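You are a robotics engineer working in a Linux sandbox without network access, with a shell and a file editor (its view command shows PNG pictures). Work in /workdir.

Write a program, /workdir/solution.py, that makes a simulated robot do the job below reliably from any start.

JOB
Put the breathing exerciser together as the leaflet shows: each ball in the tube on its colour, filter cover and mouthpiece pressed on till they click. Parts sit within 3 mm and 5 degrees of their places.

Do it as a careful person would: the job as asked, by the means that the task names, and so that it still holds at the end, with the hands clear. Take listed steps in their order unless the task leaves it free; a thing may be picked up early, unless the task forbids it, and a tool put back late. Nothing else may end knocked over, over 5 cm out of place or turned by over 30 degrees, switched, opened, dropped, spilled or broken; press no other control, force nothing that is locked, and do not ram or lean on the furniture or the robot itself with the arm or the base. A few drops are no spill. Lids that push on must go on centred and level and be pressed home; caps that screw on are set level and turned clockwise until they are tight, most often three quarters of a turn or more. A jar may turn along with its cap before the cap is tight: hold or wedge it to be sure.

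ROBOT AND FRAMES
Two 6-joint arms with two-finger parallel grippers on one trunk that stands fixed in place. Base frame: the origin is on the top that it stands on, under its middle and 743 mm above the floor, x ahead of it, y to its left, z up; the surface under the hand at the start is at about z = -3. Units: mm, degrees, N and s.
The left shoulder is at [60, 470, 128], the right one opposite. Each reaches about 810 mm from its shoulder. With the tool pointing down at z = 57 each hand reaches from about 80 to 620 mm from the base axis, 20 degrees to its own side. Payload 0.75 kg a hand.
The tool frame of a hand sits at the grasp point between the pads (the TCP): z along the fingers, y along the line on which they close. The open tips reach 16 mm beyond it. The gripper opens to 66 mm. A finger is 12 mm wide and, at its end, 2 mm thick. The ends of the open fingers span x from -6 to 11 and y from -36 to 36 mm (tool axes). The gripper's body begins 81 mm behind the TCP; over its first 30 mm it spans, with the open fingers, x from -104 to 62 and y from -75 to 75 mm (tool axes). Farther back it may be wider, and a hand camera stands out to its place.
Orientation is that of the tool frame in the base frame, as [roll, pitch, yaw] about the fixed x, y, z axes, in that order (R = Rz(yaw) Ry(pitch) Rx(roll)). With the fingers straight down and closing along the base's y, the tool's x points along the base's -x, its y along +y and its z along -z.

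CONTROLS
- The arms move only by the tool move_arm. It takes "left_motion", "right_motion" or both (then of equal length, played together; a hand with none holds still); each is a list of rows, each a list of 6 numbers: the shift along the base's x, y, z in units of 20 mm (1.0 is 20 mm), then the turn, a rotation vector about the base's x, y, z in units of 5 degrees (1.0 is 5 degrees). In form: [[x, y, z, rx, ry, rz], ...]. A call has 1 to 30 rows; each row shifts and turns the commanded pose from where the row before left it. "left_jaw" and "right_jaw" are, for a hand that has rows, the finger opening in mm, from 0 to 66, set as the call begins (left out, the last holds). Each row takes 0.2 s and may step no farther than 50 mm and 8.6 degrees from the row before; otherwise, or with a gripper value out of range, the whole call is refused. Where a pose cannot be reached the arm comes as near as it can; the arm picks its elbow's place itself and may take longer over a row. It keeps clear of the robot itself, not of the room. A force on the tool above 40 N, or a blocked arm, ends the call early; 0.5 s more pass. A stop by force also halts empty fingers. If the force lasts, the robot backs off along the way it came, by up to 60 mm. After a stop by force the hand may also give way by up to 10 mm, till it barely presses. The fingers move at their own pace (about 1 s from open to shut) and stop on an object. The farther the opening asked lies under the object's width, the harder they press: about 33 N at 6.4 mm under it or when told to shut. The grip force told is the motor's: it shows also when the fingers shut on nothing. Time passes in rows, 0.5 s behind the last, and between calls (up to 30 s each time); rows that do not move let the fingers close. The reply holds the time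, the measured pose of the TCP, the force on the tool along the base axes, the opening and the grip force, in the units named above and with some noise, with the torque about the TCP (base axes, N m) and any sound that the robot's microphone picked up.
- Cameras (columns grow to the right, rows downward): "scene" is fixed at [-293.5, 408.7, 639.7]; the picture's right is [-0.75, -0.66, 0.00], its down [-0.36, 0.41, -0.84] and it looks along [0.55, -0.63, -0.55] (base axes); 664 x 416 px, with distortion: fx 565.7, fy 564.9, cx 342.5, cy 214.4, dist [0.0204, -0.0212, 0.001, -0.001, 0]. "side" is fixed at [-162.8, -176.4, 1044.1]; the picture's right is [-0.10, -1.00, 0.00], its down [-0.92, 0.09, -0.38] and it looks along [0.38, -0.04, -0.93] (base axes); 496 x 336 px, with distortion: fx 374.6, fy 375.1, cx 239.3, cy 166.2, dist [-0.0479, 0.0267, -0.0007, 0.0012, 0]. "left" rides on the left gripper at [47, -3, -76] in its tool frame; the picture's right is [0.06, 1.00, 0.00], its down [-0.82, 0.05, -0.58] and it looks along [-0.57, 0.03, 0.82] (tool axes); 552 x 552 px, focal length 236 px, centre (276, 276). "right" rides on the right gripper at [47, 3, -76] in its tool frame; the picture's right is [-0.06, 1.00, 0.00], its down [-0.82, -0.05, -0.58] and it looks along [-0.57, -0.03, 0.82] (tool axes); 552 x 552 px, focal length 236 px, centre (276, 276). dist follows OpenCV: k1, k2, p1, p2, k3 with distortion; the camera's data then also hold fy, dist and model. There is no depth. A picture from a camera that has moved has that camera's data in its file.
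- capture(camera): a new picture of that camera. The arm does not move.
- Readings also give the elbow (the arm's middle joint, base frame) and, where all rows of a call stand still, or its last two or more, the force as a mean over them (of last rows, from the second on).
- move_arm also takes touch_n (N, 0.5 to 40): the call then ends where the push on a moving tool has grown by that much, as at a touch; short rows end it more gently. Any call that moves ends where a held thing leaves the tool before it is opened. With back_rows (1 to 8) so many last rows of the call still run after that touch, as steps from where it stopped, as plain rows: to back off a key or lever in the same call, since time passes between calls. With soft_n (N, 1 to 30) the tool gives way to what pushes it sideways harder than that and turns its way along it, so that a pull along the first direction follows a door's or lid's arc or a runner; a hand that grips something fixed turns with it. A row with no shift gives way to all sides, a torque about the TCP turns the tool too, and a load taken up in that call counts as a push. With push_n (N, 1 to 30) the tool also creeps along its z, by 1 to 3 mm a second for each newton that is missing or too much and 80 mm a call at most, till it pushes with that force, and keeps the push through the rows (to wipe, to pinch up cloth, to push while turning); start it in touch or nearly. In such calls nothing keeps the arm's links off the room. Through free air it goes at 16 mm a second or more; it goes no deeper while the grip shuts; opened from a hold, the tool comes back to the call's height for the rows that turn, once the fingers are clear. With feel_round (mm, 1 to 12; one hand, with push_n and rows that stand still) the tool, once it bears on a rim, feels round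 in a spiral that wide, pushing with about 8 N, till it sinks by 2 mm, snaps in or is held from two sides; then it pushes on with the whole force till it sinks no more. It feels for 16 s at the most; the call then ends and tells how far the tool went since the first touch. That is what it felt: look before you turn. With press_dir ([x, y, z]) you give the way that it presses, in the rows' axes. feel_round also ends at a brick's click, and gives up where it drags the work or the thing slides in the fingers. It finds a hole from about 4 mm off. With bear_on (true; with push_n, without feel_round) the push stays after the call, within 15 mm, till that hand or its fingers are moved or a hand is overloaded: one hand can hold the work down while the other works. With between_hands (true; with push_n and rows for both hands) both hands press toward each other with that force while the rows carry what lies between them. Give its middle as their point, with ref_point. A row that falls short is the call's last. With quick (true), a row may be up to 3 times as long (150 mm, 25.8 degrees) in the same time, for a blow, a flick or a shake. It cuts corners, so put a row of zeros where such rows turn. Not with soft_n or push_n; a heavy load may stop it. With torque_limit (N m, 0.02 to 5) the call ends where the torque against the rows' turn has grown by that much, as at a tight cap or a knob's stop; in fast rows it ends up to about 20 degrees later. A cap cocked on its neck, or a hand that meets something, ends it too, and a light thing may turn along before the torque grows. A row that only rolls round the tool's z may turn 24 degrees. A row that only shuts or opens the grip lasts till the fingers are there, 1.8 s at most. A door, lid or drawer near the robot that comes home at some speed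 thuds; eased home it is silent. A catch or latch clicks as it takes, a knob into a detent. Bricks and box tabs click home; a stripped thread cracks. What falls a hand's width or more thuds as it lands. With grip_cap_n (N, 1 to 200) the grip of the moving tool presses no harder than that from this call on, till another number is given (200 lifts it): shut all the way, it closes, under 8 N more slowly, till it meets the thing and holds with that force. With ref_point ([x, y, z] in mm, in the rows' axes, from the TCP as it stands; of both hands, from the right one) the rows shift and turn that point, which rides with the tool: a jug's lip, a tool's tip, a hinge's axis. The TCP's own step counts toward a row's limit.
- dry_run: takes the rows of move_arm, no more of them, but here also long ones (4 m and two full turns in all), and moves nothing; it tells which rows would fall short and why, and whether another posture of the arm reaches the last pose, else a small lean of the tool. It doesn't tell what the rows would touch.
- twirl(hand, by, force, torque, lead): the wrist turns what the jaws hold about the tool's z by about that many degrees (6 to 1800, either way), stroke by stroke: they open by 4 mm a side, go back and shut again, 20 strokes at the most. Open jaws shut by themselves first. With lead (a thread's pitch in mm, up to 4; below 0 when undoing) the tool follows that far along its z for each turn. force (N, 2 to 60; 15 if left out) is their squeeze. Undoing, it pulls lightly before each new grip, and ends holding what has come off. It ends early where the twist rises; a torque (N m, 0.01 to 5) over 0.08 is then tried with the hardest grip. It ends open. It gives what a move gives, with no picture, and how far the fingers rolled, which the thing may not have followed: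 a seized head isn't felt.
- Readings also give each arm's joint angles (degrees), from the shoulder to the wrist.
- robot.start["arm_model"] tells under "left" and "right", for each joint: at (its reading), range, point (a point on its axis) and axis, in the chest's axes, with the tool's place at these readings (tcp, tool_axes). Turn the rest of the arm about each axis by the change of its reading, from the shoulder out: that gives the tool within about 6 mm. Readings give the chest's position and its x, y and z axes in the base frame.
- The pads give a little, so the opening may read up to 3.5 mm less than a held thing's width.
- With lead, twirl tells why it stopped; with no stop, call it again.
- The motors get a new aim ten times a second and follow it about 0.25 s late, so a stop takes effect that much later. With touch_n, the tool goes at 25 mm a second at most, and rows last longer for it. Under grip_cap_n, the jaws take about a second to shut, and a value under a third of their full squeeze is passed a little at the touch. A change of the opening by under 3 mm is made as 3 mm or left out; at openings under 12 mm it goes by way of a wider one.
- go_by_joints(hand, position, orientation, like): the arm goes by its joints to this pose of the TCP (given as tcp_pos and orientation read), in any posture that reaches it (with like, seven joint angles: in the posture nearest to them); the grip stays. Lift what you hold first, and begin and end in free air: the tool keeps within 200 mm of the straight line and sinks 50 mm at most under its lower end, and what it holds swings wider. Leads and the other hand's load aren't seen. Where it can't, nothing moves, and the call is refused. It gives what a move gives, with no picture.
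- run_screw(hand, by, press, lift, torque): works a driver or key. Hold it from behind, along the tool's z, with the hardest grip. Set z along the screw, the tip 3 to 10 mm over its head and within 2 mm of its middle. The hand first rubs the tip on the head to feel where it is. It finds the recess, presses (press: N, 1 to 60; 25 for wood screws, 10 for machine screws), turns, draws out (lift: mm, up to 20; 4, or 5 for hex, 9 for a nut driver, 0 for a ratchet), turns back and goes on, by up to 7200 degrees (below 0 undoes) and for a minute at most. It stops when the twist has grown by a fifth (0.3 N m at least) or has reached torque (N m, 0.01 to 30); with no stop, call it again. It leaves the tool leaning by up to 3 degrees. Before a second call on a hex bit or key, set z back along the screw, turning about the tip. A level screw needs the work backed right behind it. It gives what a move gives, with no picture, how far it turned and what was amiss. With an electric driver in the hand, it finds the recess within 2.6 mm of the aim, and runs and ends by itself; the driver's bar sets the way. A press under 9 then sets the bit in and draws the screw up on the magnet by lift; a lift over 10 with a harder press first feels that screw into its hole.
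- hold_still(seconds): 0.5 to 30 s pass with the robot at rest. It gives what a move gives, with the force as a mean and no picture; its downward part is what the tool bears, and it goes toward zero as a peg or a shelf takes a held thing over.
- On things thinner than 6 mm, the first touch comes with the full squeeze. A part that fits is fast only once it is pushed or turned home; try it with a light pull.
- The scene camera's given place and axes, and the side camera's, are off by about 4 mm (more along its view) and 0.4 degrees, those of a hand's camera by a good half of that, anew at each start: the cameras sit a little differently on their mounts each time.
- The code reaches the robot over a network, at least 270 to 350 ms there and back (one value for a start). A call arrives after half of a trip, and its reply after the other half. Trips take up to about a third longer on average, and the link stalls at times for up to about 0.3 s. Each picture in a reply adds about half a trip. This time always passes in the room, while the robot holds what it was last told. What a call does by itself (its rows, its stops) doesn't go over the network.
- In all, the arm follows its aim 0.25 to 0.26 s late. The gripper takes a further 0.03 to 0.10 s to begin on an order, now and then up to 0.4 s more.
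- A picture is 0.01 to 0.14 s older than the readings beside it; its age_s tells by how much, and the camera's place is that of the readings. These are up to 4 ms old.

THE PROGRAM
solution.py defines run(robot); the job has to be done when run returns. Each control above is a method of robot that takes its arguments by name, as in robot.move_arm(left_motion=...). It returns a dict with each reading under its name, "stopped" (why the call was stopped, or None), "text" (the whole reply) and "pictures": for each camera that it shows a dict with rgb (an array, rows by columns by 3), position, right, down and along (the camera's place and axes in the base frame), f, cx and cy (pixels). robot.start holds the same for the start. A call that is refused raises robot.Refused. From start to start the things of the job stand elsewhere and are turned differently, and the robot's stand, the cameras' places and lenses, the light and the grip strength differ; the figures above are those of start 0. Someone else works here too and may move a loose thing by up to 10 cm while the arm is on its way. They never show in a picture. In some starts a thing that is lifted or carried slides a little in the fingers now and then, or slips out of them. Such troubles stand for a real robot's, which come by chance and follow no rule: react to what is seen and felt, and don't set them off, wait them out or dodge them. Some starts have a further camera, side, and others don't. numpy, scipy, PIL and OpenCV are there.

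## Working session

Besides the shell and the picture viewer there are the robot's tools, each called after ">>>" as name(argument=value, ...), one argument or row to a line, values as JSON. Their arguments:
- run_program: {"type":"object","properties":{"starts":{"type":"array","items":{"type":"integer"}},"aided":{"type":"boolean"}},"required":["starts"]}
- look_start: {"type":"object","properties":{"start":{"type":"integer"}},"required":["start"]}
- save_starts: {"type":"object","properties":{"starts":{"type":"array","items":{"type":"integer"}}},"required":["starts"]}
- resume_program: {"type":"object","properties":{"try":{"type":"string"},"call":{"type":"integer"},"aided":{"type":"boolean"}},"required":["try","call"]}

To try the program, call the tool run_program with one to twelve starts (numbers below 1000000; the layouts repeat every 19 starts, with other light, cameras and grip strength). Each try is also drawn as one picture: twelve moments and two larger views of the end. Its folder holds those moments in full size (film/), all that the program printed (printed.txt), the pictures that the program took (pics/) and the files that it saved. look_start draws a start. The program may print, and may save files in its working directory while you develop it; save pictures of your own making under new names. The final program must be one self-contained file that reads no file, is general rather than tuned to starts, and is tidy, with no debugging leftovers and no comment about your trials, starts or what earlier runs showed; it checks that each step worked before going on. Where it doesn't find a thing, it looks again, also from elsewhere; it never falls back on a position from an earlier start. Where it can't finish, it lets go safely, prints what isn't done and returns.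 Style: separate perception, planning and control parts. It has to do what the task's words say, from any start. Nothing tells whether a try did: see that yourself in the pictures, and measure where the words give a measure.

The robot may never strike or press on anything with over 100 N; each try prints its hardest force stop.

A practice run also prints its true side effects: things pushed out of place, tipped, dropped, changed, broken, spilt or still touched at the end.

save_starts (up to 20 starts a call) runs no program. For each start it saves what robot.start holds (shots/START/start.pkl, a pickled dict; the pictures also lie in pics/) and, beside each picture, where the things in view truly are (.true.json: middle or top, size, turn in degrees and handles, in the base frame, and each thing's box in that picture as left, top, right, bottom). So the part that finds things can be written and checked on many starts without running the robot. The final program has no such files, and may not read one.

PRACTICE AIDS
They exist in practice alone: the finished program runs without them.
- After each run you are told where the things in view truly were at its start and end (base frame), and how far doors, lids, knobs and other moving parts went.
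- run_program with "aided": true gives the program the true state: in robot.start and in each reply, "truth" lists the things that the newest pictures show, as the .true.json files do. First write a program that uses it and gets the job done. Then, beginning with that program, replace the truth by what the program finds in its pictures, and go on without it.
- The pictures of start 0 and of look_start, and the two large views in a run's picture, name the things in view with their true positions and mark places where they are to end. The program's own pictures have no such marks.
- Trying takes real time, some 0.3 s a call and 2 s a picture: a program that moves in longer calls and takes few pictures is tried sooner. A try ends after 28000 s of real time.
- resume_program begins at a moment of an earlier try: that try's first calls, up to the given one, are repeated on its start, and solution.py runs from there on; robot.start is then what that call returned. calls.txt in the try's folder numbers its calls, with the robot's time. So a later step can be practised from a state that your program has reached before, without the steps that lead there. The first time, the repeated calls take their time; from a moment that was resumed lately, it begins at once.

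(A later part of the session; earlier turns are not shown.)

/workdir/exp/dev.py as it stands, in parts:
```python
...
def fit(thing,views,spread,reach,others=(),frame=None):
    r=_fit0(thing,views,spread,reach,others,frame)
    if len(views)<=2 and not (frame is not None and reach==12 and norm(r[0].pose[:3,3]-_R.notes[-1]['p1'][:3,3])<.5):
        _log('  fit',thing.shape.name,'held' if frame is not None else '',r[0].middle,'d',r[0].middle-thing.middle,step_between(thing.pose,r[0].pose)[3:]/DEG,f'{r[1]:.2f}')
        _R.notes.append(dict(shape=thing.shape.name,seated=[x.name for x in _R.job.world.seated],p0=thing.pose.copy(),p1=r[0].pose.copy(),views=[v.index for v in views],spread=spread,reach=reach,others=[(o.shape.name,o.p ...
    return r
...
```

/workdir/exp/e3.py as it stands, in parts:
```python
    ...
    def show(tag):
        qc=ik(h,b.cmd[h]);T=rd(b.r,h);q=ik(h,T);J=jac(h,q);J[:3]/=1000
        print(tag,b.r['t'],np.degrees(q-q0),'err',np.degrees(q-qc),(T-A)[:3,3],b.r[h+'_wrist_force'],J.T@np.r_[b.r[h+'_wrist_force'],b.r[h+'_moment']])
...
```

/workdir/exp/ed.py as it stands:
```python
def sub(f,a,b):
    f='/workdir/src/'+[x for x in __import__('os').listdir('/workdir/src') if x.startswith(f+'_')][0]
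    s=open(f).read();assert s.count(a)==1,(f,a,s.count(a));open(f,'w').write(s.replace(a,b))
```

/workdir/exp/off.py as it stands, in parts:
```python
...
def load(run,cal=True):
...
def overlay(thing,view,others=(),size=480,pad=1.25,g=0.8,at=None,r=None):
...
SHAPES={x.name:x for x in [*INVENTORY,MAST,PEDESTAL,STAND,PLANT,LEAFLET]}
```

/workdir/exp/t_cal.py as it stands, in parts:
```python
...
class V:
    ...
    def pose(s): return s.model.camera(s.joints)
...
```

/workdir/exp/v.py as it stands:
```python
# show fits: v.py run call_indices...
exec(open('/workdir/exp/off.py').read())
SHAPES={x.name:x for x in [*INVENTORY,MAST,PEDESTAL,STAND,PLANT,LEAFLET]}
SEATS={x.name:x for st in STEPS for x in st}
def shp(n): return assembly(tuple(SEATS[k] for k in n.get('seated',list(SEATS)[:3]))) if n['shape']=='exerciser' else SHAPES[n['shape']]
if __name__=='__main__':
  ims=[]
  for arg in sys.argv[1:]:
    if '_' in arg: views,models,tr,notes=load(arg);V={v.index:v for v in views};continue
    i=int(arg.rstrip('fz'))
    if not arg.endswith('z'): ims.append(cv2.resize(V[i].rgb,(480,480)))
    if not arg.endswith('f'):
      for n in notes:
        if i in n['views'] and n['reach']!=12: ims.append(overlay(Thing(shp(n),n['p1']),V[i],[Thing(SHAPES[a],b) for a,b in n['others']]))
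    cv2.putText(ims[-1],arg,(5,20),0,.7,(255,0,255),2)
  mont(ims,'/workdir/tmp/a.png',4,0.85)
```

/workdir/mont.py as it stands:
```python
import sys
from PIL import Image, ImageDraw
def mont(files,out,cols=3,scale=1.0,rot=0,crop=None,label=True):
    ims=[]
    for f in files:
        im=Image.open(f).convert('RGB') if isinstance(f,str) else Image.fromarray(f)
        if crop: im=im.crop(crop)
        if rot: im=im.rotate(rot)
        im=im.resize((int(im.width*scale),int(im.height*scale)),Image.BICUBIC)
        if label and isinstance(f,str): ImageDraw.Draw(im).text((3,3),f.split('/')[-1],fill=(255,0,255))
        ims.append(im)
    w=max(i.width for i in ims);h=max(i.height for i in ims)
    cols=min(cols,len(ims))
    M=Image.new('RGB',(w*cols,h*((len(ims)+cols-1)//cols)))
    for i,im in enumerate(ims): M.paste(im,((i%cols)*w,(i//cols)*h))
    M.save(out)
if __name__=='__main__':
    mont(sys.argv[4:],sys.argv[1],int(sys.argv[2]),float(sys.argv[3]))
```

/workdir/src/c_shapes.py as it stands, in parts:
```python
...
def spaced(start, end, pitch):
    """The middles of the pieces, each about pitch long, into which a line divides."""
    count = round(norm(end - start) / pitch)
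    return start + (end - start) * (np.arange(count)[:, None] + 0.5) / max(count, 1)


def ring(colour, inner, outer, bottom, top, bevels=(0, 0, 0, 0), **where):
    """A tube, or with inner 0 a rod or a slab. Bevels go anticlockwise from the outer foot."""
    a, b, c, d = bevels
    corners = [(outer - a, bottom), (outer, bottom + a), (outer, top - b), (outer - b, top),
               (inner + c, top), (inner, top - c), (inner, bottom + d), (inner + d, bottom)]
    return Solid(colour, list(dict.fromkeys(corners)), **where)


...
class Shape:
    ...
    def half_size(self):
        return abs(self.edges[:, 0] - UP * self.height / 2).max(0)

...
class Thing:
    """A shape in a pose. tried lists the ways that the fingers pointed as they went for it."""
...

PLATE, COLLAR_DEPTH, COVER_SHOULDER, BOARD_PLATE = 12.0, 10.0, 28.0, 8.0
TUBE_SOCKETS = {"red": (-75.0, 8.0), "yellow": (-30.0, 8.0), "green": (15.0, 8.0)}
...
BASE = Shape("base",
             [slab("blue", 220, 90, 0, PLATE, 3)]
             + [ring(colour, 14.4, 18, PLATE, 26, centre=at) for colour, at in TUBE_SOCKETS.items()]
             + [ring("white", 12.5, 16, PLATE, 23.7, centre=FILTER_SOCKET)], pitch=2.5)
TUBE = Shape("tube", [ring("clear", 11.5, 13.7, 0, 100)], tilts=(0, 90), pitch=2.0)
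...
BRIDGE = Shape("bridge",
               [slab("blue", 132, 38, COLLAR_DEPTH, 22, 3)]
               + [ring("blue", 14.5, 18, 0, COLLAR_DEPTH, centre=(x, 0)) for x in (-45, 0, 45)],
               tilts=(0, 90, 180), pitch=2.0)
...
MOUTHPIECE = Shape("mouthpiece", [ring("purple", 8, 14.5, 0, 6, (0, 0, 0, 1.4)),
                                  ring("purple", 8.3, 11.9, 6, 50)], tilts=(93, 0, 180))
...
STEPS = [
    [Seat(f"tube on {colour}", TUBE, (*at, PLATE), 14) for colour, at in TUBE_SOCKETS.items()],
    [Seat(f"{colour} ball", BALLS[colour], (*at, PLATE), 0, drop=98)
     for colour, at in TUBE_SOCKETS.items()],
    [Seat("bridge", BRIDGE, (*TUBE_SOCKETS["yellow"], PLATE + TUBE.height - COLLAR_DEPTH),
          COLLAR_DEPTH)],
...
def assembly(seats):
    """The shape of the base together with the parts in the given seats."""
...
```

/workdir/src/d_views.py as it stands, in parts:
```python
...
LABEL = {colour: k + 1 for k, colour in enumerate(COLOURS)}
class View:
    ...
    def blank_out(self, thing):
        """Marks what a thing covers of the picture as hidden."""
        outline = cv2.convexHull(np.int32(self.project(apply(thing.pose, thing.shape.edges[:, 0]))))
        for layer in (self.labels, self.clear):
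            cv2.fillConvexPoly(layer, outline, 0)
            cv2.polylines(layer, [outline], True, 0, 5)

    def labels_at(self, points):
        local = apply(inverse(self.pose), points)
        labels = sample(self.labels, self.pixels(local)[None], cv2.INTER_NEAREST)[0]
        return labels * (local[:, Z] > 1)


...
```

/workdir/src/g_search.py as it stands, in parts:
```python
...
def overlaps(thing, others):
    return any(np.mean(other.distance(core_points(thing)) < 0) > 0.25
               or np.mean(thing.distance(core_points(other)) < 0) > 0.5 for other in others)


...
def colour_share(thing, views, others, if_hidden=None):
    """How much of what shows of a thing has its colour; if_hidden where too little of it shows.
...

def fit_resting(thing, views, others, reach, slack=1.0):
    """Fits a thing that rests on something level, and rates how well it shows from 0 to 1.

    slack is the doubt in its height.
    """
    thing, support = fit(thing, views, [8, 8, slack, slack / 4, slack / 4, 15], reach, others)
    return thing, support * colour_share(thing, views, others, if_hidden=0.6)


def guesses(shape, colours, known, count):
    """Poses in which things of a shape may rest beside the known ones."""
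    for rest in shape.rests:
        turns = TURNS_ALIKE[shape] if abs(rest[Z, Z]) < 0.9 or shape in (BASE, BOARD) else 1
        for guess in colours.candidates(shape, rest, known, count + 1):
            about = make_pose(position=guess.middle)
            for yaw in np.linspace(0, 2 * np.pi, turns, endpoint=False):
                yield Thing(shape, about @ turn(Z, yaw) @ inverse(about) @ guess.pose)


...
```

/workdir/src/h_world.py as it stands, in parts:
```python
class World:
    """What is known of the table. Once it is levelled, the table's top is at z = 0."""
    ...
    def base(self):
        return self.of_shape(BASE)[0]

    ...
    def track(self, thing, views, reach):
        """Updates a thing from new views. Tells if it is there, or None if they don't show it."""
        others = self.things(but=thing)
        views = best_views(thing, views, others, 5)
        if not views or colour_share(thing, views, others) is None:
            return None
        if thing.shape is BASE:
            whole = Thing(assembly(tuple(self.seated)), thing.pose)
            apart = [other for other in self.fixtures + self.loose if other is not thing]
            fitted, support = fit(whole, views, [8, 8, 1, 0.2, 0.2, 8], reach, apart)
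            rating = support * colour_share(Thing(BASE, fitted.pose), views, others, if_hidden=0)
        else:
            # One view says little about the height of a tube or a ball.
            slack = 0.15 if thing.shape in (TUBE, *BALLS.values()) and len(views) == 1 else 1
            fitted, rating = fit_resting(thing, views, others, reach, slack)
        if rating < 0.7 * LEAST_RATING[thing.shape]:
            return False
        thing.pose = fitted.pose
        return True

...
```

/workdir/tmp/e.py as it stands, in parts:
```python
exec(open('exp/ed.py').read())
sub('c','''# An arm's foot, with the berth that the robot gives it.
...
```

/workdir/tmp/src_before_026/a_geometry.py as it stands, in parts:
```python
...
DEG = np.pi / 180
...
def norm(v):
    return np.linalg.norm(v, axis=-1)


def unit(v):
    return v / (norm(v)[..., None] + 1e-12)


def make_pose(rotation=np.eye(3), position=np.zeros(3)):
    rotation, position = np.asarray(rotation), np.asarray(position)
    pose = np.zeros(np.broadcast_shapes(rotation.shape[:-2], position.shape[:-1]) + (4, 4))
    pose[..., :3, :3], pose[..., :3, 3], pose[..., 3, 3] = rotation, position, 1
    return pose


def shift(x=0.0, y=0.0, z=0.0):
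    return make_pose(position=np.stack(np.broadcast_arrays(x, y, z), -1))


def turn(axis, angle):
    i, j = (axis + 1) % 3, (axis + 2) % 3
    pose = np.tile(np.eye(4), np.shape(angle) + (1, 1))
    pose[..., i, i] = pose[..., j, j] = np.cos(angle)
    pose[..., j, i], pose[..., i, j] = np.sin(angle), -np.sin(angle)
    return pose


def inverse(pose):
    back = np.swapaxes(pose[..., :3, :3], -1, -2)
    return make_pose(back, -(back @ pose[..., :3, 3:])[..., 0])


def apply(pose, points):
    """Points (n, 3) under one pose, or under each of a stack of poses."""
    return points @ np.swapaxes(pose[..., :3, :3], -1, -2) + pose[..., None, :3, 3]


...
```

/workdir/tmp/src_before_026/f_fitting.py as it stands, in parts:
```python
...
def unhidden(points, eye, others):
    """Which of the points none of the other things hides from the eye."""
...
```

```bash
cd /workdir; for s in 9514 9510 9502; do echo == $s; n=$(grep -n "doesn't go home" runs/030_start$s/dev.txt | head -1 | cut -d: -f1); p=$(head -$n runs/030_start$s/dev.txt | grep -n PICK | tail -1 | cut -d: -f1); sed -n "$p,$((p+26))p" runs/030_start$s/dev.txt | cut -c1-170; echo PUSHES $(sed -n "$p,${n}p" runs/030_start$s/dev.txt | grep -c PUSH); done; ls -la runs/030_start9514/*.pkl; grep -B6 -A3 "can't reach" runs/030_start9501/dev.txt | cut -c1-170
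```

```text
== 9514
[148   263] PICK tube right cost 0.3 [375.8 -59.9  50. ] -> [222.5 -20.3  62.3] tilt 11 10 held [18.5  0.  91.7]
[149   276]   travel right [369.4 -66.9 152.5] err [-1.4  1.  -1.4  0.1  0.1 -0.1] 0.0s
[150   277]   gap 43.0 42.6 0.1
[151   277]   fit tube  [375.9 -59.7  50.1] d [0.1 0.1 0.1] [-0.   0.  27.5] 0.79
[153   279]   fit tube  [376.  -59.7  50.1] d [0.1 0.1 0.1] [-0.   0.  -4.3] 0.83
[156   282]   home_in 3 [-0.3  0.1  1.5 -0.   0.  -0. ]
[157   284]   gap 19 26.3 25.4
[159   286]   fit tube held [375.3 -60.5  76.3] d [ 0.1 -0.2 -0.1] [-0.1 -0.2 -0. ] 0.86
[160   289]   travel right [223.  -17.8 139.9] err [-0.3  0.5 -0.2  0.3  0.2  0.1] 0.0s
[161   289]   fit tube held [223.2 -17.8  95. ] d [ 1.3  1.8 -1.3] [ 0.8 -1.   0.1] 0.80
[161   289]   fit exerciser  [231.1 -37.1  12.1] d [ 0.4 -1.6 -1.3] [ 0.1  0.  -0.1] 0.55
[163   291]   fit tube held [222.5 -23.9  86.9] d [-1.  -1.9  1.3] [-0.9  0.6  0. ] 0.76
[169   298]   home_in 6 [ 0.4  0.3 -0.5  0.1 -0.1  0.1]
[170   299]     sink/press 0 [222.6 -22.8  26.1] F [-0.5 -1.   2.3] gap 26.3
[171   300]     sink/press 0 [222.5 -22.4  26.1] F [1.2 1.8 4.6] gap 26.3
[172   301]     sink/press 0 [222.5 -20.7  26. ] F [ 0.  -1.5  6.5] gap 26.3
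[173   302]     sink/press 0 [222.7 -20.   26. ] F [ 1.4  0.7 13.8] gap 26.3
[175   303]   fit tube held [220.1 -20.6  76.5] d [-0.2 -0.1  0.2] [0.1 0.2 0. ] 0.81
[175   303]   fit tube held [221.2 -18.6  75.2] d [ 0.9  1.8 -1.1] [ 1.  -0.6  0.1] 0.77
[176   306]   PUSH tube on green False short 28.0 [-5.   0.7] 7
[177   307]   travel right [223.5 -19.2 138.5] err [-2.7  0.8  1.9  0.4  0.   0.1] 0.0s
[178   307]   fit tube held [219.9 -20.8  97.3] d [ 0.   0.1 -0.1] [-0.1  0.1  0. ] 0.79
[178   307]   fit tube held [221.  -18.7  95.9] d [ 1.2  2.1 -1.4] [ 0.9 -0.7  0.1] 0.81
[178   307]   fit exerciser  [231.  -37.1  11.9] d [-0.2 -0.  -0.2] [0.1 0.2 0.1] 0.56
[180   309]   fit tube held [224.3 -22.5  84.9] d [0.1 0.1 0. ] [ 0.1 -0.2  0. ] 0.82
[185   314]   home_in 5 [-0.   0.6 -0.   0.  -0.1  0. ]
[186   315]     sink/press 0 [222.8 -21.6  26.2] F [0.3 3.6 9.1] gap 26.3
PUSHES 11
== 9510
[153   294] PICK tube left cost 0.9 [250.9 219.2  49.3] -> [ 264.5 -118.5   60.9] tilt 20 20 held [25.9 -0.  69.1]
[154   298]   travel left [246.3 238.2 129.6] err [-1.1 -0.5  0.8  0.2  0.2  0.2] 0.0s
[155   299]   gap 43.0 42.7 0.2
[156   299]   fit tube  [250.3 219.3  49.3] d [-0.6  0.2 -0. ] [-0.  -0.   0.5] 0.74
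[158   301]   fit tube  [250.3 219.5  49.3] d [ 0.   0.1 -0. ] [ 0.  -0.   2.1] 0.73
[161   304]   home_in 3 [-0.9  0.   0.7  0.1 -0.  -0.5]
[162   306]   gap 19 26.8 19.4
[164   308]   fit tube held [248.9 220.1  78.2] d [0.  0.9 1.1] [-1.8 -1.1  0.1] 0.76
[164   308]   fit tube held [249.3 218.4  76. ] d [ 0.5 -0.9 -1.1] [-0.6 -0.7  0.1] 0.67
[165   312]   travel left [ 265.3 -120.7  117.5] err [ 0.7  1.   1.   0.1  0.1 -0.2] 0.2s
[166   312]   fit tube held [ 264.7 -117.7   96.1] d [ 0. -0. -0.] [ 0.  -0.1 -0. ] 0.75
[166   312]   fit exerciser  [ 281.6 -124.9   11.1] d [ 0.7 -2.3 -0.7] [ 0.1  0.  -0.1] 0.52
[168   314]   fit tube held [ 264.6 -120.4   80.7] d [ 0. -0.  0.] [-0.  0. -0.] 0.73
[168   314]   fit tube held [ 265.2 -122.2   78.2] d [ 0.6 -1.9 -2.4] [ 1.4  0.5 -0. ] 0.72
[178   325]   home_in 10 [-0.5  0.7  1.2 -0.1  0.1 -0. ]
[179   326]     sink/press 0 [ 264.5 -121.1   26.6] F [-0.7 -1.9  8.4] gap 26.8
[181   327]   fit tube held [ 265.3 -123.    74.4] d [ 0.5 -0.9 -1.9] [ 4.2  0.7 -0.1] 0.72
[182   330]   PUSH tube on green False short 13.1 [-1.1  4.8] 4
[183   331]   travel left [ 265.2 -120.3  118.7] err [-1.1 -2.4  0.2  0.2 -0.2 -0.2] 0.0s
[184   331]   fit tube held [ 263.7 -122.1   93.7] d [-0.2  0.7  0. ] [ 1.9  0.6 -0. ] 0.68
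[184   331]   fit exerciser  [ 281.8 -124.5   10.5] d [ 0.2  0.3 -0.6] [0.1 0.1 0.1] 0.49
[186   334]   fit tube held [ 264.6 -119.3   82.7] d [ 0.2 -0.5 -0. ] [-0.2 -0.1 -0. ] 0.67
[196   345]   home_in 10 [-0.2 -1.  -0.4 -0.3 -0.2 -0.2]
[197   346]     sink/press 0 [ 265.1 -121.5   24.4] F [ 1.2 -2.6  6.2] gap 26.6
[198   347]     sink/press 0 [ 265.1 -121.3   24.4] F [-0.2 -0.9  5.1] gap 26.6
[199   348]     sink/press 0 [ 265.1 -121.2   24.4] F [ 3.4 -7.7  8.5] gap 26.6
[201   349]   fit tube held [ 264.7 -120.2   74.7] d [-0.1  0.3  0.1] [ 0.6  0.1 -0.1] 0.70
PUSHES 11
== 9502
[155   281] PICK tube right cost 0.3 [244.2  32.6  50. ] -> [170.4 -91.   60.4] tilt 10 10 held [18.5  0.  91.7]
[156   299]   travel right [240.7  25.  152.6] err [-1.3 -0.9 -0.  -0.2  0.2  0.3] 0.0s
[157   301]   gap 43.0 42.6 0.0
[158   301]   fit tube  [242.9  31.8  49.9] d [-1.3 -0.8 -0. ] [ 0.   0.  22.9] 0.69
[160   302]   fit tube  [243.1  31.9  49.8] d [ 0.2  0.1 -0.1] [ 0.   0.  20.2] 0.72
[163   306]   home_in 3 [-0.2  0.4  0.9  0.1 -0.1  0.4]
[164   308]   gap 19 26.7 27.2
[166   310]   fit tube held [242.9  32.1  77.6] d [ 0.1  0.7 -0.5] [ 0.6  0.3 -0.1] 0.76
[166   310]   fit tube held [243.2  34.3  76.6] d [ 0.3  2.8 -1.5] [ 2.   0.3 -0. ] 0.81
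[167   313]   travel right [170.6 -90.  139.4] err [-1.2  1.   1.2 -0.1  0.1 -0.2] 0.0s
[168   313]   fit tube held [168.6 -92.4  96.6] d [ 0.1 -2.4  1.3] [-1.5 -0.4 -0.1] 0.75
[168   313]   fit tube held [170.  -90.5  95.5] d [ 1.5 -0.6  0.1] [-0.6 -1.6 -0.1] 0.71
[168   313]   fit exerciser  [ 140.9 -160.2   10.4] d [-0.3  0.5 -1.2] [-0.1  0.  -0.1] 0.58
[170   315]   fit tube held [169.7 -91.9  82.3] d [ 0.  0. -0.] [ 0. -0. -0.] 0.74
[170   315]   fit tube held [171.1 -89.9  81. ] d [ 1.4  2.1 -1.2] [ 1.1 -1.1  0. ] 0.73
[172   318]   home_in 2 [-0.3  0.2  0.5 -0.2  0.5 -0. ]
[173   319]     sink/press 0 [170.2 -91.2  23.6] F [-0.4  0.6  1.6] gap 26.7
[174   320]     sink/press 0 [171.7 -91.6  22.7] F [0.6 1.8 5.6] gap 26.7
[175   321]     sink/press 0 [172.5 -89.8  22.8] F [0.8 1.7 7.1] gap 26.7
[176   322]     sink/press 0 [172.5 -89.7  22.9] F [-0.5 -1.4  6.2] gap 26.7
[177   323]     sink/press 0 [172.1 -89.7  22.9] F [1.5 0.1 5.8] gap 26.7
[178   324]     sink/press 0 [171.8 -89.7  22.8] F [ 3.2  2.3 10.8] gap 26.7
[180   325]   fit tube held [171.1 -90.   72.7] d [-0.2 -0.6  0.1] [-1.1  0.4 -0. ] 0.78
[181   328]   PUSH tube on red False short 33.6 [ 2.3 -1.8] 9
[182   329]   travel right [170.6 -88.4 137. ] err [-0.5  0.7  1.   0.3  0.1 -0. ] 0.0s
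[183   329]   fit tube held [169.  -89.3  93.6] d [-0.   0.1 -0.1] [-0.1 -0.  -0. ] 0.75
[183   329]   fit tube held [170.5 -87.1  92.4] d [ 1.4  2.2 -1.3] [ 1.2 -1.2  0. ] 0.75
PUSHES 11
-rw-r--r-- 1 agent agent   7015121 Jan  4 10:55 runs/030_start9514/cal2.pkl
-rw-r--r-- 1 agent agent 696352543 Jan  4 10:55 runs/030_start9514/log.pkl
[235   397]   fit tube held [ 218.4 -132.9   73.3] d [0.1 0.7 0.3] [ 1.1 -0.2 -0. ] 0.88
[236   400]   PUSH tube on yellow False short 21.4 [ 0.3 -1.1] 6
[237   401]   travel left [ 221.7 -125.5  135.4] err [-0.6  0.6 -1.3  0.2 -0.1  0.1] 0.0s
[238   401]   fit tube held [ 217.2 -130.7   92.2] d [0.1 0.2 0. ] [ 0.2 -0.1  0. ] 0.78
[238   401]   fit tube held [ 211.3 -140.5   93.6] d [-5.8 -9.7  1.4] [-11.4   6.9   0.1] 0.84
[238   401]   fit exerciser  [ 240.9 -110.3   53.9] d [ 0.  -0.  -0.2] [ 0.1  0.  -0. ] 0.84
[238   401] SETBACK the arm can't reach there
[240   410]   travel left [247.9 331.6 120.9] err [-0.2 -1.   1.   0.2  0.1  0.3] 0.3s
[241   410]   fit tube held [249.3 339.2  79.4] d [-0.2 -0.2  0.9] [-0.2  0.2  0.1] 0.82
[244   414]   home_in 3 [ 0.4  0.   0.7 -0.1 -0.1  0.2]
```

```bash
cd /workdir && cat > exp/t_base.py <<'E'
exec(open('/workdir/exp/off.py').read())
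SEATS={x.name:x for st in STEPS for x in st};rng=np.random.default_rng(0)
def socket_counts(whole,views,others):
    a=np.linspace(0,2*np.pi,24,endpoint=False);rim=np.c_[16.5*np.cos(a),16.5*np.sin(a),0*a+26];good=tot=0
    for c,at in TUBE_SOCKETS.items():
        P=apply(whole.pose,rim+[*at,0])
        for v in views:
            l=v.labels_at(P)[unhidden(P,v.pose[:3,3],others+[whole])];tot+=(l>0).sum();good+=(l==LABEL[c]).sum()
    return good,tot
out=[]
runs=[r.split('/')[3] for r in sorted(glob.glob('/workdir/runs/02[59]_*/cal2.pkl')+glob.glob('/workdir/runs/027_*570?/cal2.pkl'))]
for run in runs[int(sys.argv[1])::2]:
    views,models,tr,notes=load(run);V={v.index:v for v in views}
    for n in notes:
        if n['shape']!='exerciser': continue
        A=assembly(tuple(SEATS[k] for k in n['seated']));O=[Thing(SHAPES[a],b) for a,b in n['others']];W=[V[i] for i in n['views']]
        for v in W:
            h=[m for m in notes if m['frame'] is not None and m['views']==[v.index]]
            if h: v.blank_out(Thing(SHAPES[h[0]['shape']],h[0]['p1']))
        out.append((run,n['views'],len(n['seated']),'true',n['sup'],colour_share(Thing(BASE,n['p1']),W,O,0),*socket_counts(Thing(A,n['p1']),W,O)))
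        if rng.random()<.5:
            kind=rng.choice(['flip','along','any']);a=rng.uniform(0,7);r=rng.uniform(15,100)
            D={'flip':turn(Z,np.pi),'along':shift(r*np.sign(np.cos(a))),'any':shift(r*np.cos(a),r*np.sin(a))@turn(Z,rng.uniform(-.5,.5))}[kind]
            f,s=fit(Thing(A,n['p1']@D),W,n['spread'],6,O)
            if norm(f.pose[:3,3]-n['p1'][:3,3])>4 or kind=='flip': out.append((run,n['views'],len(n['seated']),kind,s,colour_share(Thing(BASE,f.pose),W,O,0),*socket_counts(f,W,O)))
pickle.dump(out,open(f'/workdir/tmp/base{sys.argv[1]}.pkl','wb'))
E
(timeout 560 python exp/t_base.py 0 &) ; timeout 560 python exp/t_base.py 1; sleep 15; ls -la tmp/base?.pkl
```

```text
-rw-r--r-- 1 agent agent 42456 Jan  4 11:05 tmp/base0.pkl
-rw-r--r-- 1 agent agent 40307 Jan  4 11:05 tmp/base1.pkl
```

```bash
cd /workdir && python - <<'E'
import pickle,numpy as np
np.set_printoptions(suppress=True,precision=2,linewidth=200)
o=sum((pickle.load(open(f'tmp/base{k}.pkl','rb')) for k in (0,1)),[])
for kind in ('true','flip','along','any'):
    a=np.array([x[4:] for x in o if x[3]==kind]);r=a[:,0]*a[:,1];ok=r>.196;vis=a[:,3]>=12;sh=a[:,2]/np.maximum(a[:,3],1)
    P=[0,1,5,50,95,99,100]
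    print(kind,len(a),'accepted',ok.mean().round(2),'visible',vis[ok].mean().round(2));print('   sup',np.percentile(a[ok,0],P),'rating',np.percentile(r[ok],P),'\n   socket',np.percentile(sh[ok&vis],P))
for x in sorted((x for x in o if x[3]=='true' and x[7]>=12),key=lambda x:x[6]/x[7])[:14]: print(x[0],x[1],x[2],np.array(x[4:]))
E
```

```text
true 493 accepted 1.0 visible 0.75
   sup [0.6  0.63 0.68 0.79 0.88 0.91 0.94] rating [0.23 0.31 0.35 0.57 0.81 0.87 0.92] 
   socket [0.25 0.41 0.69 0.97 1.   1.   1.  ]
flip 69 accepted 0.94 visible 0.86
   sup [0.34 0.34 0.36 0.46 0.62 0.7  0.72] rating [0.2  0.21 0.23 0.34 0.56 0.68 0.7 ] 
   socket [0.   0.   0.   0.   0.06 0.11 0.14]
along 93 accepted 0.71 visible 0.8
   sup [0.28 0.29 0.36 0.49 0.7  0.79 0.79] rating [0.2  0.2  0.2  0.3  0.58 0.76 0.78] 
   socket [0.   0.   0.   0.   0.11 0.18 0.19]
any 84 accepted 0.12 visible 0.8
   sup [0.34 0.34 0.34 0.45 0.57 0.57 0.58] rating [0.22 0.22 0.22 0.26 0.36 0.4  0.41] 
   socket [0.   0.   0.   0.   0.08 0.12 0.13]
025_start3800 [657] 10 [ 0.44  0.22  0.   15.  ]
029_start7602 [398] 10 [ 0.79  0.36  4.   16.  ]
025_start26 [501] 8 [ 0.68  0.6   4.   15.  ]
029_start7600 [176] 3 [ 0.79  0.75  4.   15.  ]
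025_start3800 [570] 10 [ 0.77  0.43  5.   18.  ]
027_start5705 [487] 8 [ 0.76  0.49 12.   25.  ]
027_start5701 [383] 8 [ 0.66  0.53  7.   14.  ]
029_start7600 [432] 10 [ 0.77  0.45 12.   22.  ]
029_start7603 [273, 271] 6 [ 0.64  0.68 29.   53.  ]
025_start26 [462] 7 [ 0.83  0.52 15.   27.  ]
025_start25 [617] 10 [ 0.87  0.5  10.   17.  ]
025_start33 [472, 474] 9 [ 0.73  0.43 39.   66.  ]
027_start5705 [443] 7 [ 0.81  0.42 17.   28.  ]
025_start3800 [361] 8 [ 0.75  0.55 23.   36.  ]
```

```bash
cd /workdir && python - <<'E'
exec(open('exp/ed.py').read())
sub('g','''def fit_resting(''','''def sockets_agree(base, views, others):
    """Whether the rims of the base's sockets have their colours, as far as they show."""
    rim = (turn(Z, np.arange(0, 360, 15) * DEG) @ shift(16.5, 0, SOCKET_TOP))[:, :3, 3]
    matches = []
    for (colour, centre), view in itertools.product(TUBE_SOCKETS.items(), views):
        points = apply(base.pose @ shift(*centre), rim)
        labels = view.labels_at(points)[unhidden(points, view.pose[:3, 3], others + [base])]
        matches.extend(labels[labels > 0] == LABEL[colour])
    return len(matches) < 20 or np.mean(matches) > 0.25


def fit_resting(''')
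sub('h','''views, others, if_hidden=0)
''','''views, others, if_hidden=0)
            rating *= sockets_agree(fitted, views, apart)
''')
sub('c','PLATE, COLLAR_DEPTH, COVER_SHOULDER, BOARD_PLATE = 12.0, 10.0, 28.0, 8.0','PLATE, SOCKET_TOP, COLLAR_DEPTH, COVER_SHOULDER, BOARD_PLATE = 12.0, 26.0, 10.0, 28.0, 8.0')
sub('c','''             + [ring(colour, 14.4, 18, PLATE, 26, centre=at) for colour, at in TUBE_SOCKETS.items()]
''','''             + [ring(colour, 14.4, 18, PLATE, SOCKET_TOP, centre=at)
                for colour, at in TUBE_SOCKETS.items()]
''')
E
cat > exp/t_moved.py <<'E'
exec(open('/workdir/exp/off.py').read())
rng=np.random.default_rng(0);out=[]
runs=[r.split('/')[3] for r in sorted(glob.glob('/workdir/runs/02[59]_*/cal2.pkl'))]
for run in runs[int(sys.argv[1])::2]:
    views,models,tr,notes=load(run);V={v.index:v for v in views}
    for n,m in zip(notes,notes[1:]):
        if not(n['reach']==10 and m['reach']==4 and n['frame'] is None and m['frame'] is None and n['shape']==m['shape']!='exerciser'): continue
        sh=SHAPES[n['shape']];true=Thing(sh,m['p1'])
        for k in range(25):
            a=rng.uniform(0,7);r=rng.uniform(10,100)*(k>0);c=make_pose(position=true.middle)
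            x=Thing(sh,shift(r*np.cos(a),r*np.sin(a))@c@turn(Z,rng.uniform(-.5,.5)*(k%2))@inverse(c)@true.pose);w=World();w.fixtures=[Thing(SHAPES[a],b) for a,b in n['others']];w.loose=[x]
            if k and overlaps(x,w.fixtures): continue
            ok=w.track(x,[V[n['views'][0]]],10) and w.track(x,[V[m['views'][0]]],4)
            W=[V[m['views'][0]]];q=(fit(x,W,[1,1,.1,.1,.1,1],1.5,w.fixtures)[1],colour_share(x,W,w.fixtures,.6)) if ok else (0,0)
            out.append((sh.name[-6:]+'L'*int(sh is TUBE and abs(true.pose[2,2])<.5),k>0,bool(ok),norm(x.middle-true.middle),*q,run,m['views'][0],x.pose))
pickle.dump(out,open(f'/workdir/tmp/moved{sys.argv[1]}.pkl','wb'))
E
cat > exp/t_moved2.py <<'E'
import pickle,numpy as np
np.set_printoptions(suppress=True,precision=2,linewidth=200)
o=sum((pickle.load(open(f'/workdir/tmp/moved{k}.pkl','rb')) for k in (0,1)),[])
for s in sorted({x[0] for x in o}):
    t=np.array([x[4]*x[5] for x in o if x[0]==s and not x[1]]);a=np.array([x[2:6] for x in o if x[0]==s and x[1]]);b=a[(a[:,0]>0)&(a[:,1]>3)]
    print(f'{s:7}',len(t),'true',np.percentile(t,[0,10,50]),'| moved',len(a),'wrongly accepted',round(len(b)/len(a),3),*(('err',np.percentile(b[:,1],[10,50,90]).round(),'rating',np.percentile(b[:,2]*b[:,3],[50,90,100])) if len(b) else ()))
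E
(timeout 540 python exp/t_moved.py 0 &) ; timeout 540 python exp/t_moved.py 1; sleep 25; python exp/t_moved2.py
```

```text
 cover  31 true [0.53 0.64 0.74] | moved 718 wrongly accepted 0.004 err [ 5.  6. 13.] rating [0.34 0.39 0.4 ]
bridge  29 true [0.   0.96 1.  ] | moved 673 wrongly accepted 0.125 err [ 9. 34. 82.] rating [0.68 0.85 0.91]
d ball  23 true [0.88 0.95 1.  ] | moved 484 wrongly accepted 0.014 err [3. 3. 5.] rating [0.38 0.43 0.43]
filter  31 true [0.84 0.87 0.93] | moved 704 wrongly accepted 0.003 err [28. 28. 28.] rating [0.5  0.52 0.52]
hpiece  34 true [0.52 0.59 0.89] | moved 785 wrongly accepted 0.051 err [ 5.  9. 26.] rating [0.44 0.6  0.68]
n ball  24 true [0.88 0.98 1.  ] | moved 511 wrongly accepted 0.008 err [5. 6. 7.] rating [0.38 0.4  0.41]
tube    71 true [0.43 0.57 0.7 ] | moved 1681 wrongly accepted 0.08 err [ 9. 32. 90.] rating [0.4  0.51 0.69]
tubeL   16 true [0.57 0.59 0.69] | moved 352 wrongly accepted 0.23 err [13. 41. 88.] rating [0.41 0.55 0.79]
w ball  22 true [1. 1. 1.] | moved 482 wrongly accepted 0.008 err [4. 4. 5.] rating [0.44 0.5  0.51]
```

```bash
cd /workdir && python - <<'E'
exec(open('exp/ed.py').read())
sub('g','''def guesses(''','''def has_slid(thing, rating, views, others, slack):
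    """Whether a long part that lies flat rates clearly better somewhere else along its length."""
    length = thing.pose[:3, thing.shape.half_size.argmax()] * 2 * thing.shape.half_size.max()
    if thing.shape not in (BRIDGE, TUBE, MOUTHPIECE) or abs(unit(length)[Z]) > 0.5:
        return False
    rivals = (fit_resting(Thing(thing.shape, pose), views, others, 10, slack)
              for pose in make_pose(position=spaced(-0.9 * length, 0.9 * length, 16)) @ thing.pose)
    return any(other_rating > rating + 0.08 and norm(rival.middle - thing.middle) > 4
               and not overlaps(rival, others) for rival, other_rating in rivals)


def guesses(''')
sub('h','''views, others, reach, slack)
''','''views, others, reach, slack)
            rating *= not has_slid(fitted, rating, views, others, slack)
''')
E
sed -i "s/sh=SHAPES\[n\['shape'\]\];true=Thing(sh,m\['p1'\])/&\n        if sh not in (BRIDGE,TUBE,MOUTHPIECE) or sh is TUBE and abs(true.pose[2,2])>.5: continue/; s/range(25)/range(12)/" exp/t_moved.py
time ( (timeout 570 python exp/t_moved.py 0 &) ; timeout 570 python exp/t_moved.py 1); sleep 8; ls -la tmp/moved*; python exp/t_moved2.py
```

```text
-rw-r--r-- 1 agent agent 96127 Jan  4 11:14 tmp/moved0.pkl
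-rw-r--r-- 1 agent agent 92022 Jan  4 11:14 tmp/moved1.pkl
bridge  29 true [0.   0.96 1.  ] | moved 304 wrongly accepted 0.0
hpiece  34 true [0.52 0.59 0.89] | moved 362 wrongly accepted 0.003 err [6. 6. 6.] rating [0.46 0.46 0.46]
tubeL   16 true [0.   0.57 0.69] | moved 164 wrongly accepted 0.037 err [12. 66. 84.] rating [0.48 0.6  0.64]
real	3m52.220s
user	3m49.003s
sys	0m1.351s
```

```bash
cd /workdir && cat > exp/t_slid.py <<'E'
exec(open('/workdir/exp/off.py').read())
ims=[]
runs=[r.split('/')[3] for r in sorted(glob.glob('/workdir/runs/0[23][0579]_*/cal2.pkl')+glob.glob('/workdir/runs/01[89]_*/cal2.pkl')) if not r.split('/')[3].endswith(('9510','9514'))]
M={}
for run in runs[int(sys.argv[1])::2]:
    views,models,tr,notes=load(run);V={v.index:v for v in views}
    for n in notes:
        if n['frame'] is not None or n['shape'] not in('tube','bridge','mouthpiece') or n['reach'] not in (10,4) or len(n['views'])>1: continue
        x=Thing(SHAPES[n['shape']],n['p1']);O=[Thing(SHAPES[a],b) for a,b in n['others']];W=[V[n['views'][0]]];sl=n['spread'][2]
        L=x.pose[:3,x.shape.half_size.argmax()]*2*x.shape.half_size.max()
        if abs(unit(L)[2])>.5: continue
        r=n['sup']*colour_share(x,W,O,.6);R=[fit_resting(Thing(x.shape,p),W,O,10,sl) for p in make_pose(position=spaced(-.9*L,.9*L,16))@x.pose]
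        b,q=max([y for y in R if norm(y[0].middle-x.middle)>4 and not overlaps(y[0],O)],key=lambda y:y[1]);M.setdefault(n['shape'],[]).append(q-r)
        if q>r-.01:
            print(run,n['views'],n['shape'],round(r,2),round(q,2),(b.middle-x.middle).round());ims+=[overlay(y,W[0],O,at=x.middle,r=150) for y in (x,b)]
for k in M: print(k,len(M[k]),np.percentile(M[k],[50,90,99,100]))
if ims: mont(ims[:8],f'/workdir/tmp/a{sys.argv[1]}.png',4,.7)
E
(timeout 570 python exp/t_slid.py 0 > tmp/c1.txt 2>&1 &) ; timeout 570 python exp/t_slid.py 1; sleep 15; cat tmp/c1.txt
```

```text
018_start1905 [306] bridge 0.0 0.0 [-113.   -3.    0.]
019_start1904 [261] bridge 0.03 0.43 [ -65. -100.    0.]
019_start1909 [445] mouthpiece 0.0 0.05 [-22. -26.  -2.]
025_start35 [115] tube 0.54 0.55 [-17. -70.   0.]
029_start7613 [123] tube 0.51 0.54 [22. 77. -0.]
bridge 85 [-0.17 -0.12  0.06  0.4 ]
mouthpiece 105 [-0.53 -0.25 -0.08  0.05]
tube 32 [-0.14 -0.03  0.02  0.03]
018_start1900 [119] tube 0.48 0.49 [-12.  78.  -0.]
018_start1902 [582] mouthpiece 0.0 0.0 [-35.  17.   2.]
018_start1910 [127] tube 0.54 0.55 [  1. -24.   0.]
019_start1905 [238] bridge 0.0 0.0 [-40. -98.  -1.]
019_start1910 [139] tube 0.43 0.51 [ 9. -1. -0.]
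019_start1910 [141] tube 0.36 0.63 [ 7. -4. -0.]
019_start1913 [143] tube 0.74 0.74 [13. 50. -0.]
019_start1915 [396] mouthpiece 0.0 0.19 [ 9. 43. -1.]
020_start3800 [821] bridge 0.5 0.75 [-76.  86.  -0.]
020_start3800 [823] bridge 0.49 0.75 [-55.  62.  -1.]
020_start3800 [845] bridge 0.52 0.68 [-62.  69.   1.]
020_start3800 [847] bridge 0.5 0.7 [-53.  60.  -1.]
020_start3800 [869] tube 0.23 0.43 [-78.  -2.  -0.]
020_start3800 [877] tube 0.2 0.48 [-86.  -1.  -0.]
020_start3800 [887] tube 0.25 0.52 [-31.  11.  -0.]
020_start3800 [889] tube 0.34 0.57 [-68.  13.  -0.]
020_start3800 [905] tube 0.48 0.62 [-64.  13.  -0.]
020_start3800 [907] tube 0.45 0.73 [-64.  16.  -0.]
020_start3800 [927] tube 0.49 0.54 [-82.  17.  -0.]
020_start3800 [929] tube 0.54 0.72 [-72.  15.  -0.]
020_start3800 [954] tube 0.54 0.57 [ 80. -17.   0.]
020_start3800 [956] tube 0.5 0.68 [-59.  12.  -0.]
020_start3800 [977] tube 0.51 0.58 [-77.  16.  -0.]
020_start3800 [979] tube 0.52 0.69 [-82.  22.  -0.]
020_start3800 [1000] tube 0.48 0.65 [-73.  15.  -0.]
020_start3800 [1002] tube 0.53 0.77 [-63.  13.   0.]
020_start3800 [1022] tube 0.51 0.61 [-71.  16.  -0.]
020_start3800 [1024] tube 0.51 0.72 [-64.  13.  -0.]
020_start3800 [1047] tube 0.51 0.55 [40. -8.  0.]
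020_start3800 [1049] tube 0.54 0.66 [-57.  12.  -0.]
020_start3800 [1069] tube 0.51 0.66 [-81.  17.  -0.]
020_start3800 [1071] tube 0.5 0.72 [-63.  13.  -0.]
020_start3800 [1091] tube 0.51 0.67 [-81.  23.  -0.]
020_start3800 [1093] tube 0.5 0.74 [-73.  15.  -0.]
020_start3800 [1113] tube 0.5 0.52 [-59.  12.  -0.]
020_start3800 [1115] tube 0.52 0.71 [-81.  21.  -0.]
020_start3800 [1136] tube 0.51 0.62 [-81.  17.  -0.]
020_start3800 [1138] tube 0.52 0.68 [-75.  16.  -0.]
020_start3808 [129] tube 0.48 0.56 [ 6. 87.  0.]
027_start5709 [155] tube 0.58 0.63 [ 59. -21.   0.]
027_start5709 [157] tube 0.53 0.61 [ 48. -18.   0.]
029_start7600 [118] tube 0.52 0.55 [-3. 77. -0.]
029_start7603 [246] bridge 0.0 0.09 [ -4. -35.   0.]
029_start7610 [133] tube 0.48 0.52 [  1. -19.  -0.]
029_start7610 [135] tube 0.43 0.5 [  2. -28.  -0.]
029_start7612 [397] mouthpiece 0.49 0.53 [ 1. -8. -0.]
tube 66 [0.02 0.22 0.27 0.28]
bridge 83 [-0.16 -0.09  0.25  0.26]
mouthpiece 94 [-0.53 -0.32  0.05  0.19]
```

```bash
cd /workdir && python exp/v.py 027_start5709 157f 157z 029_start7610 135f 135z 020_start3808 129f 129z 029_start7613 123f 123z
```

```text
(no output)
```

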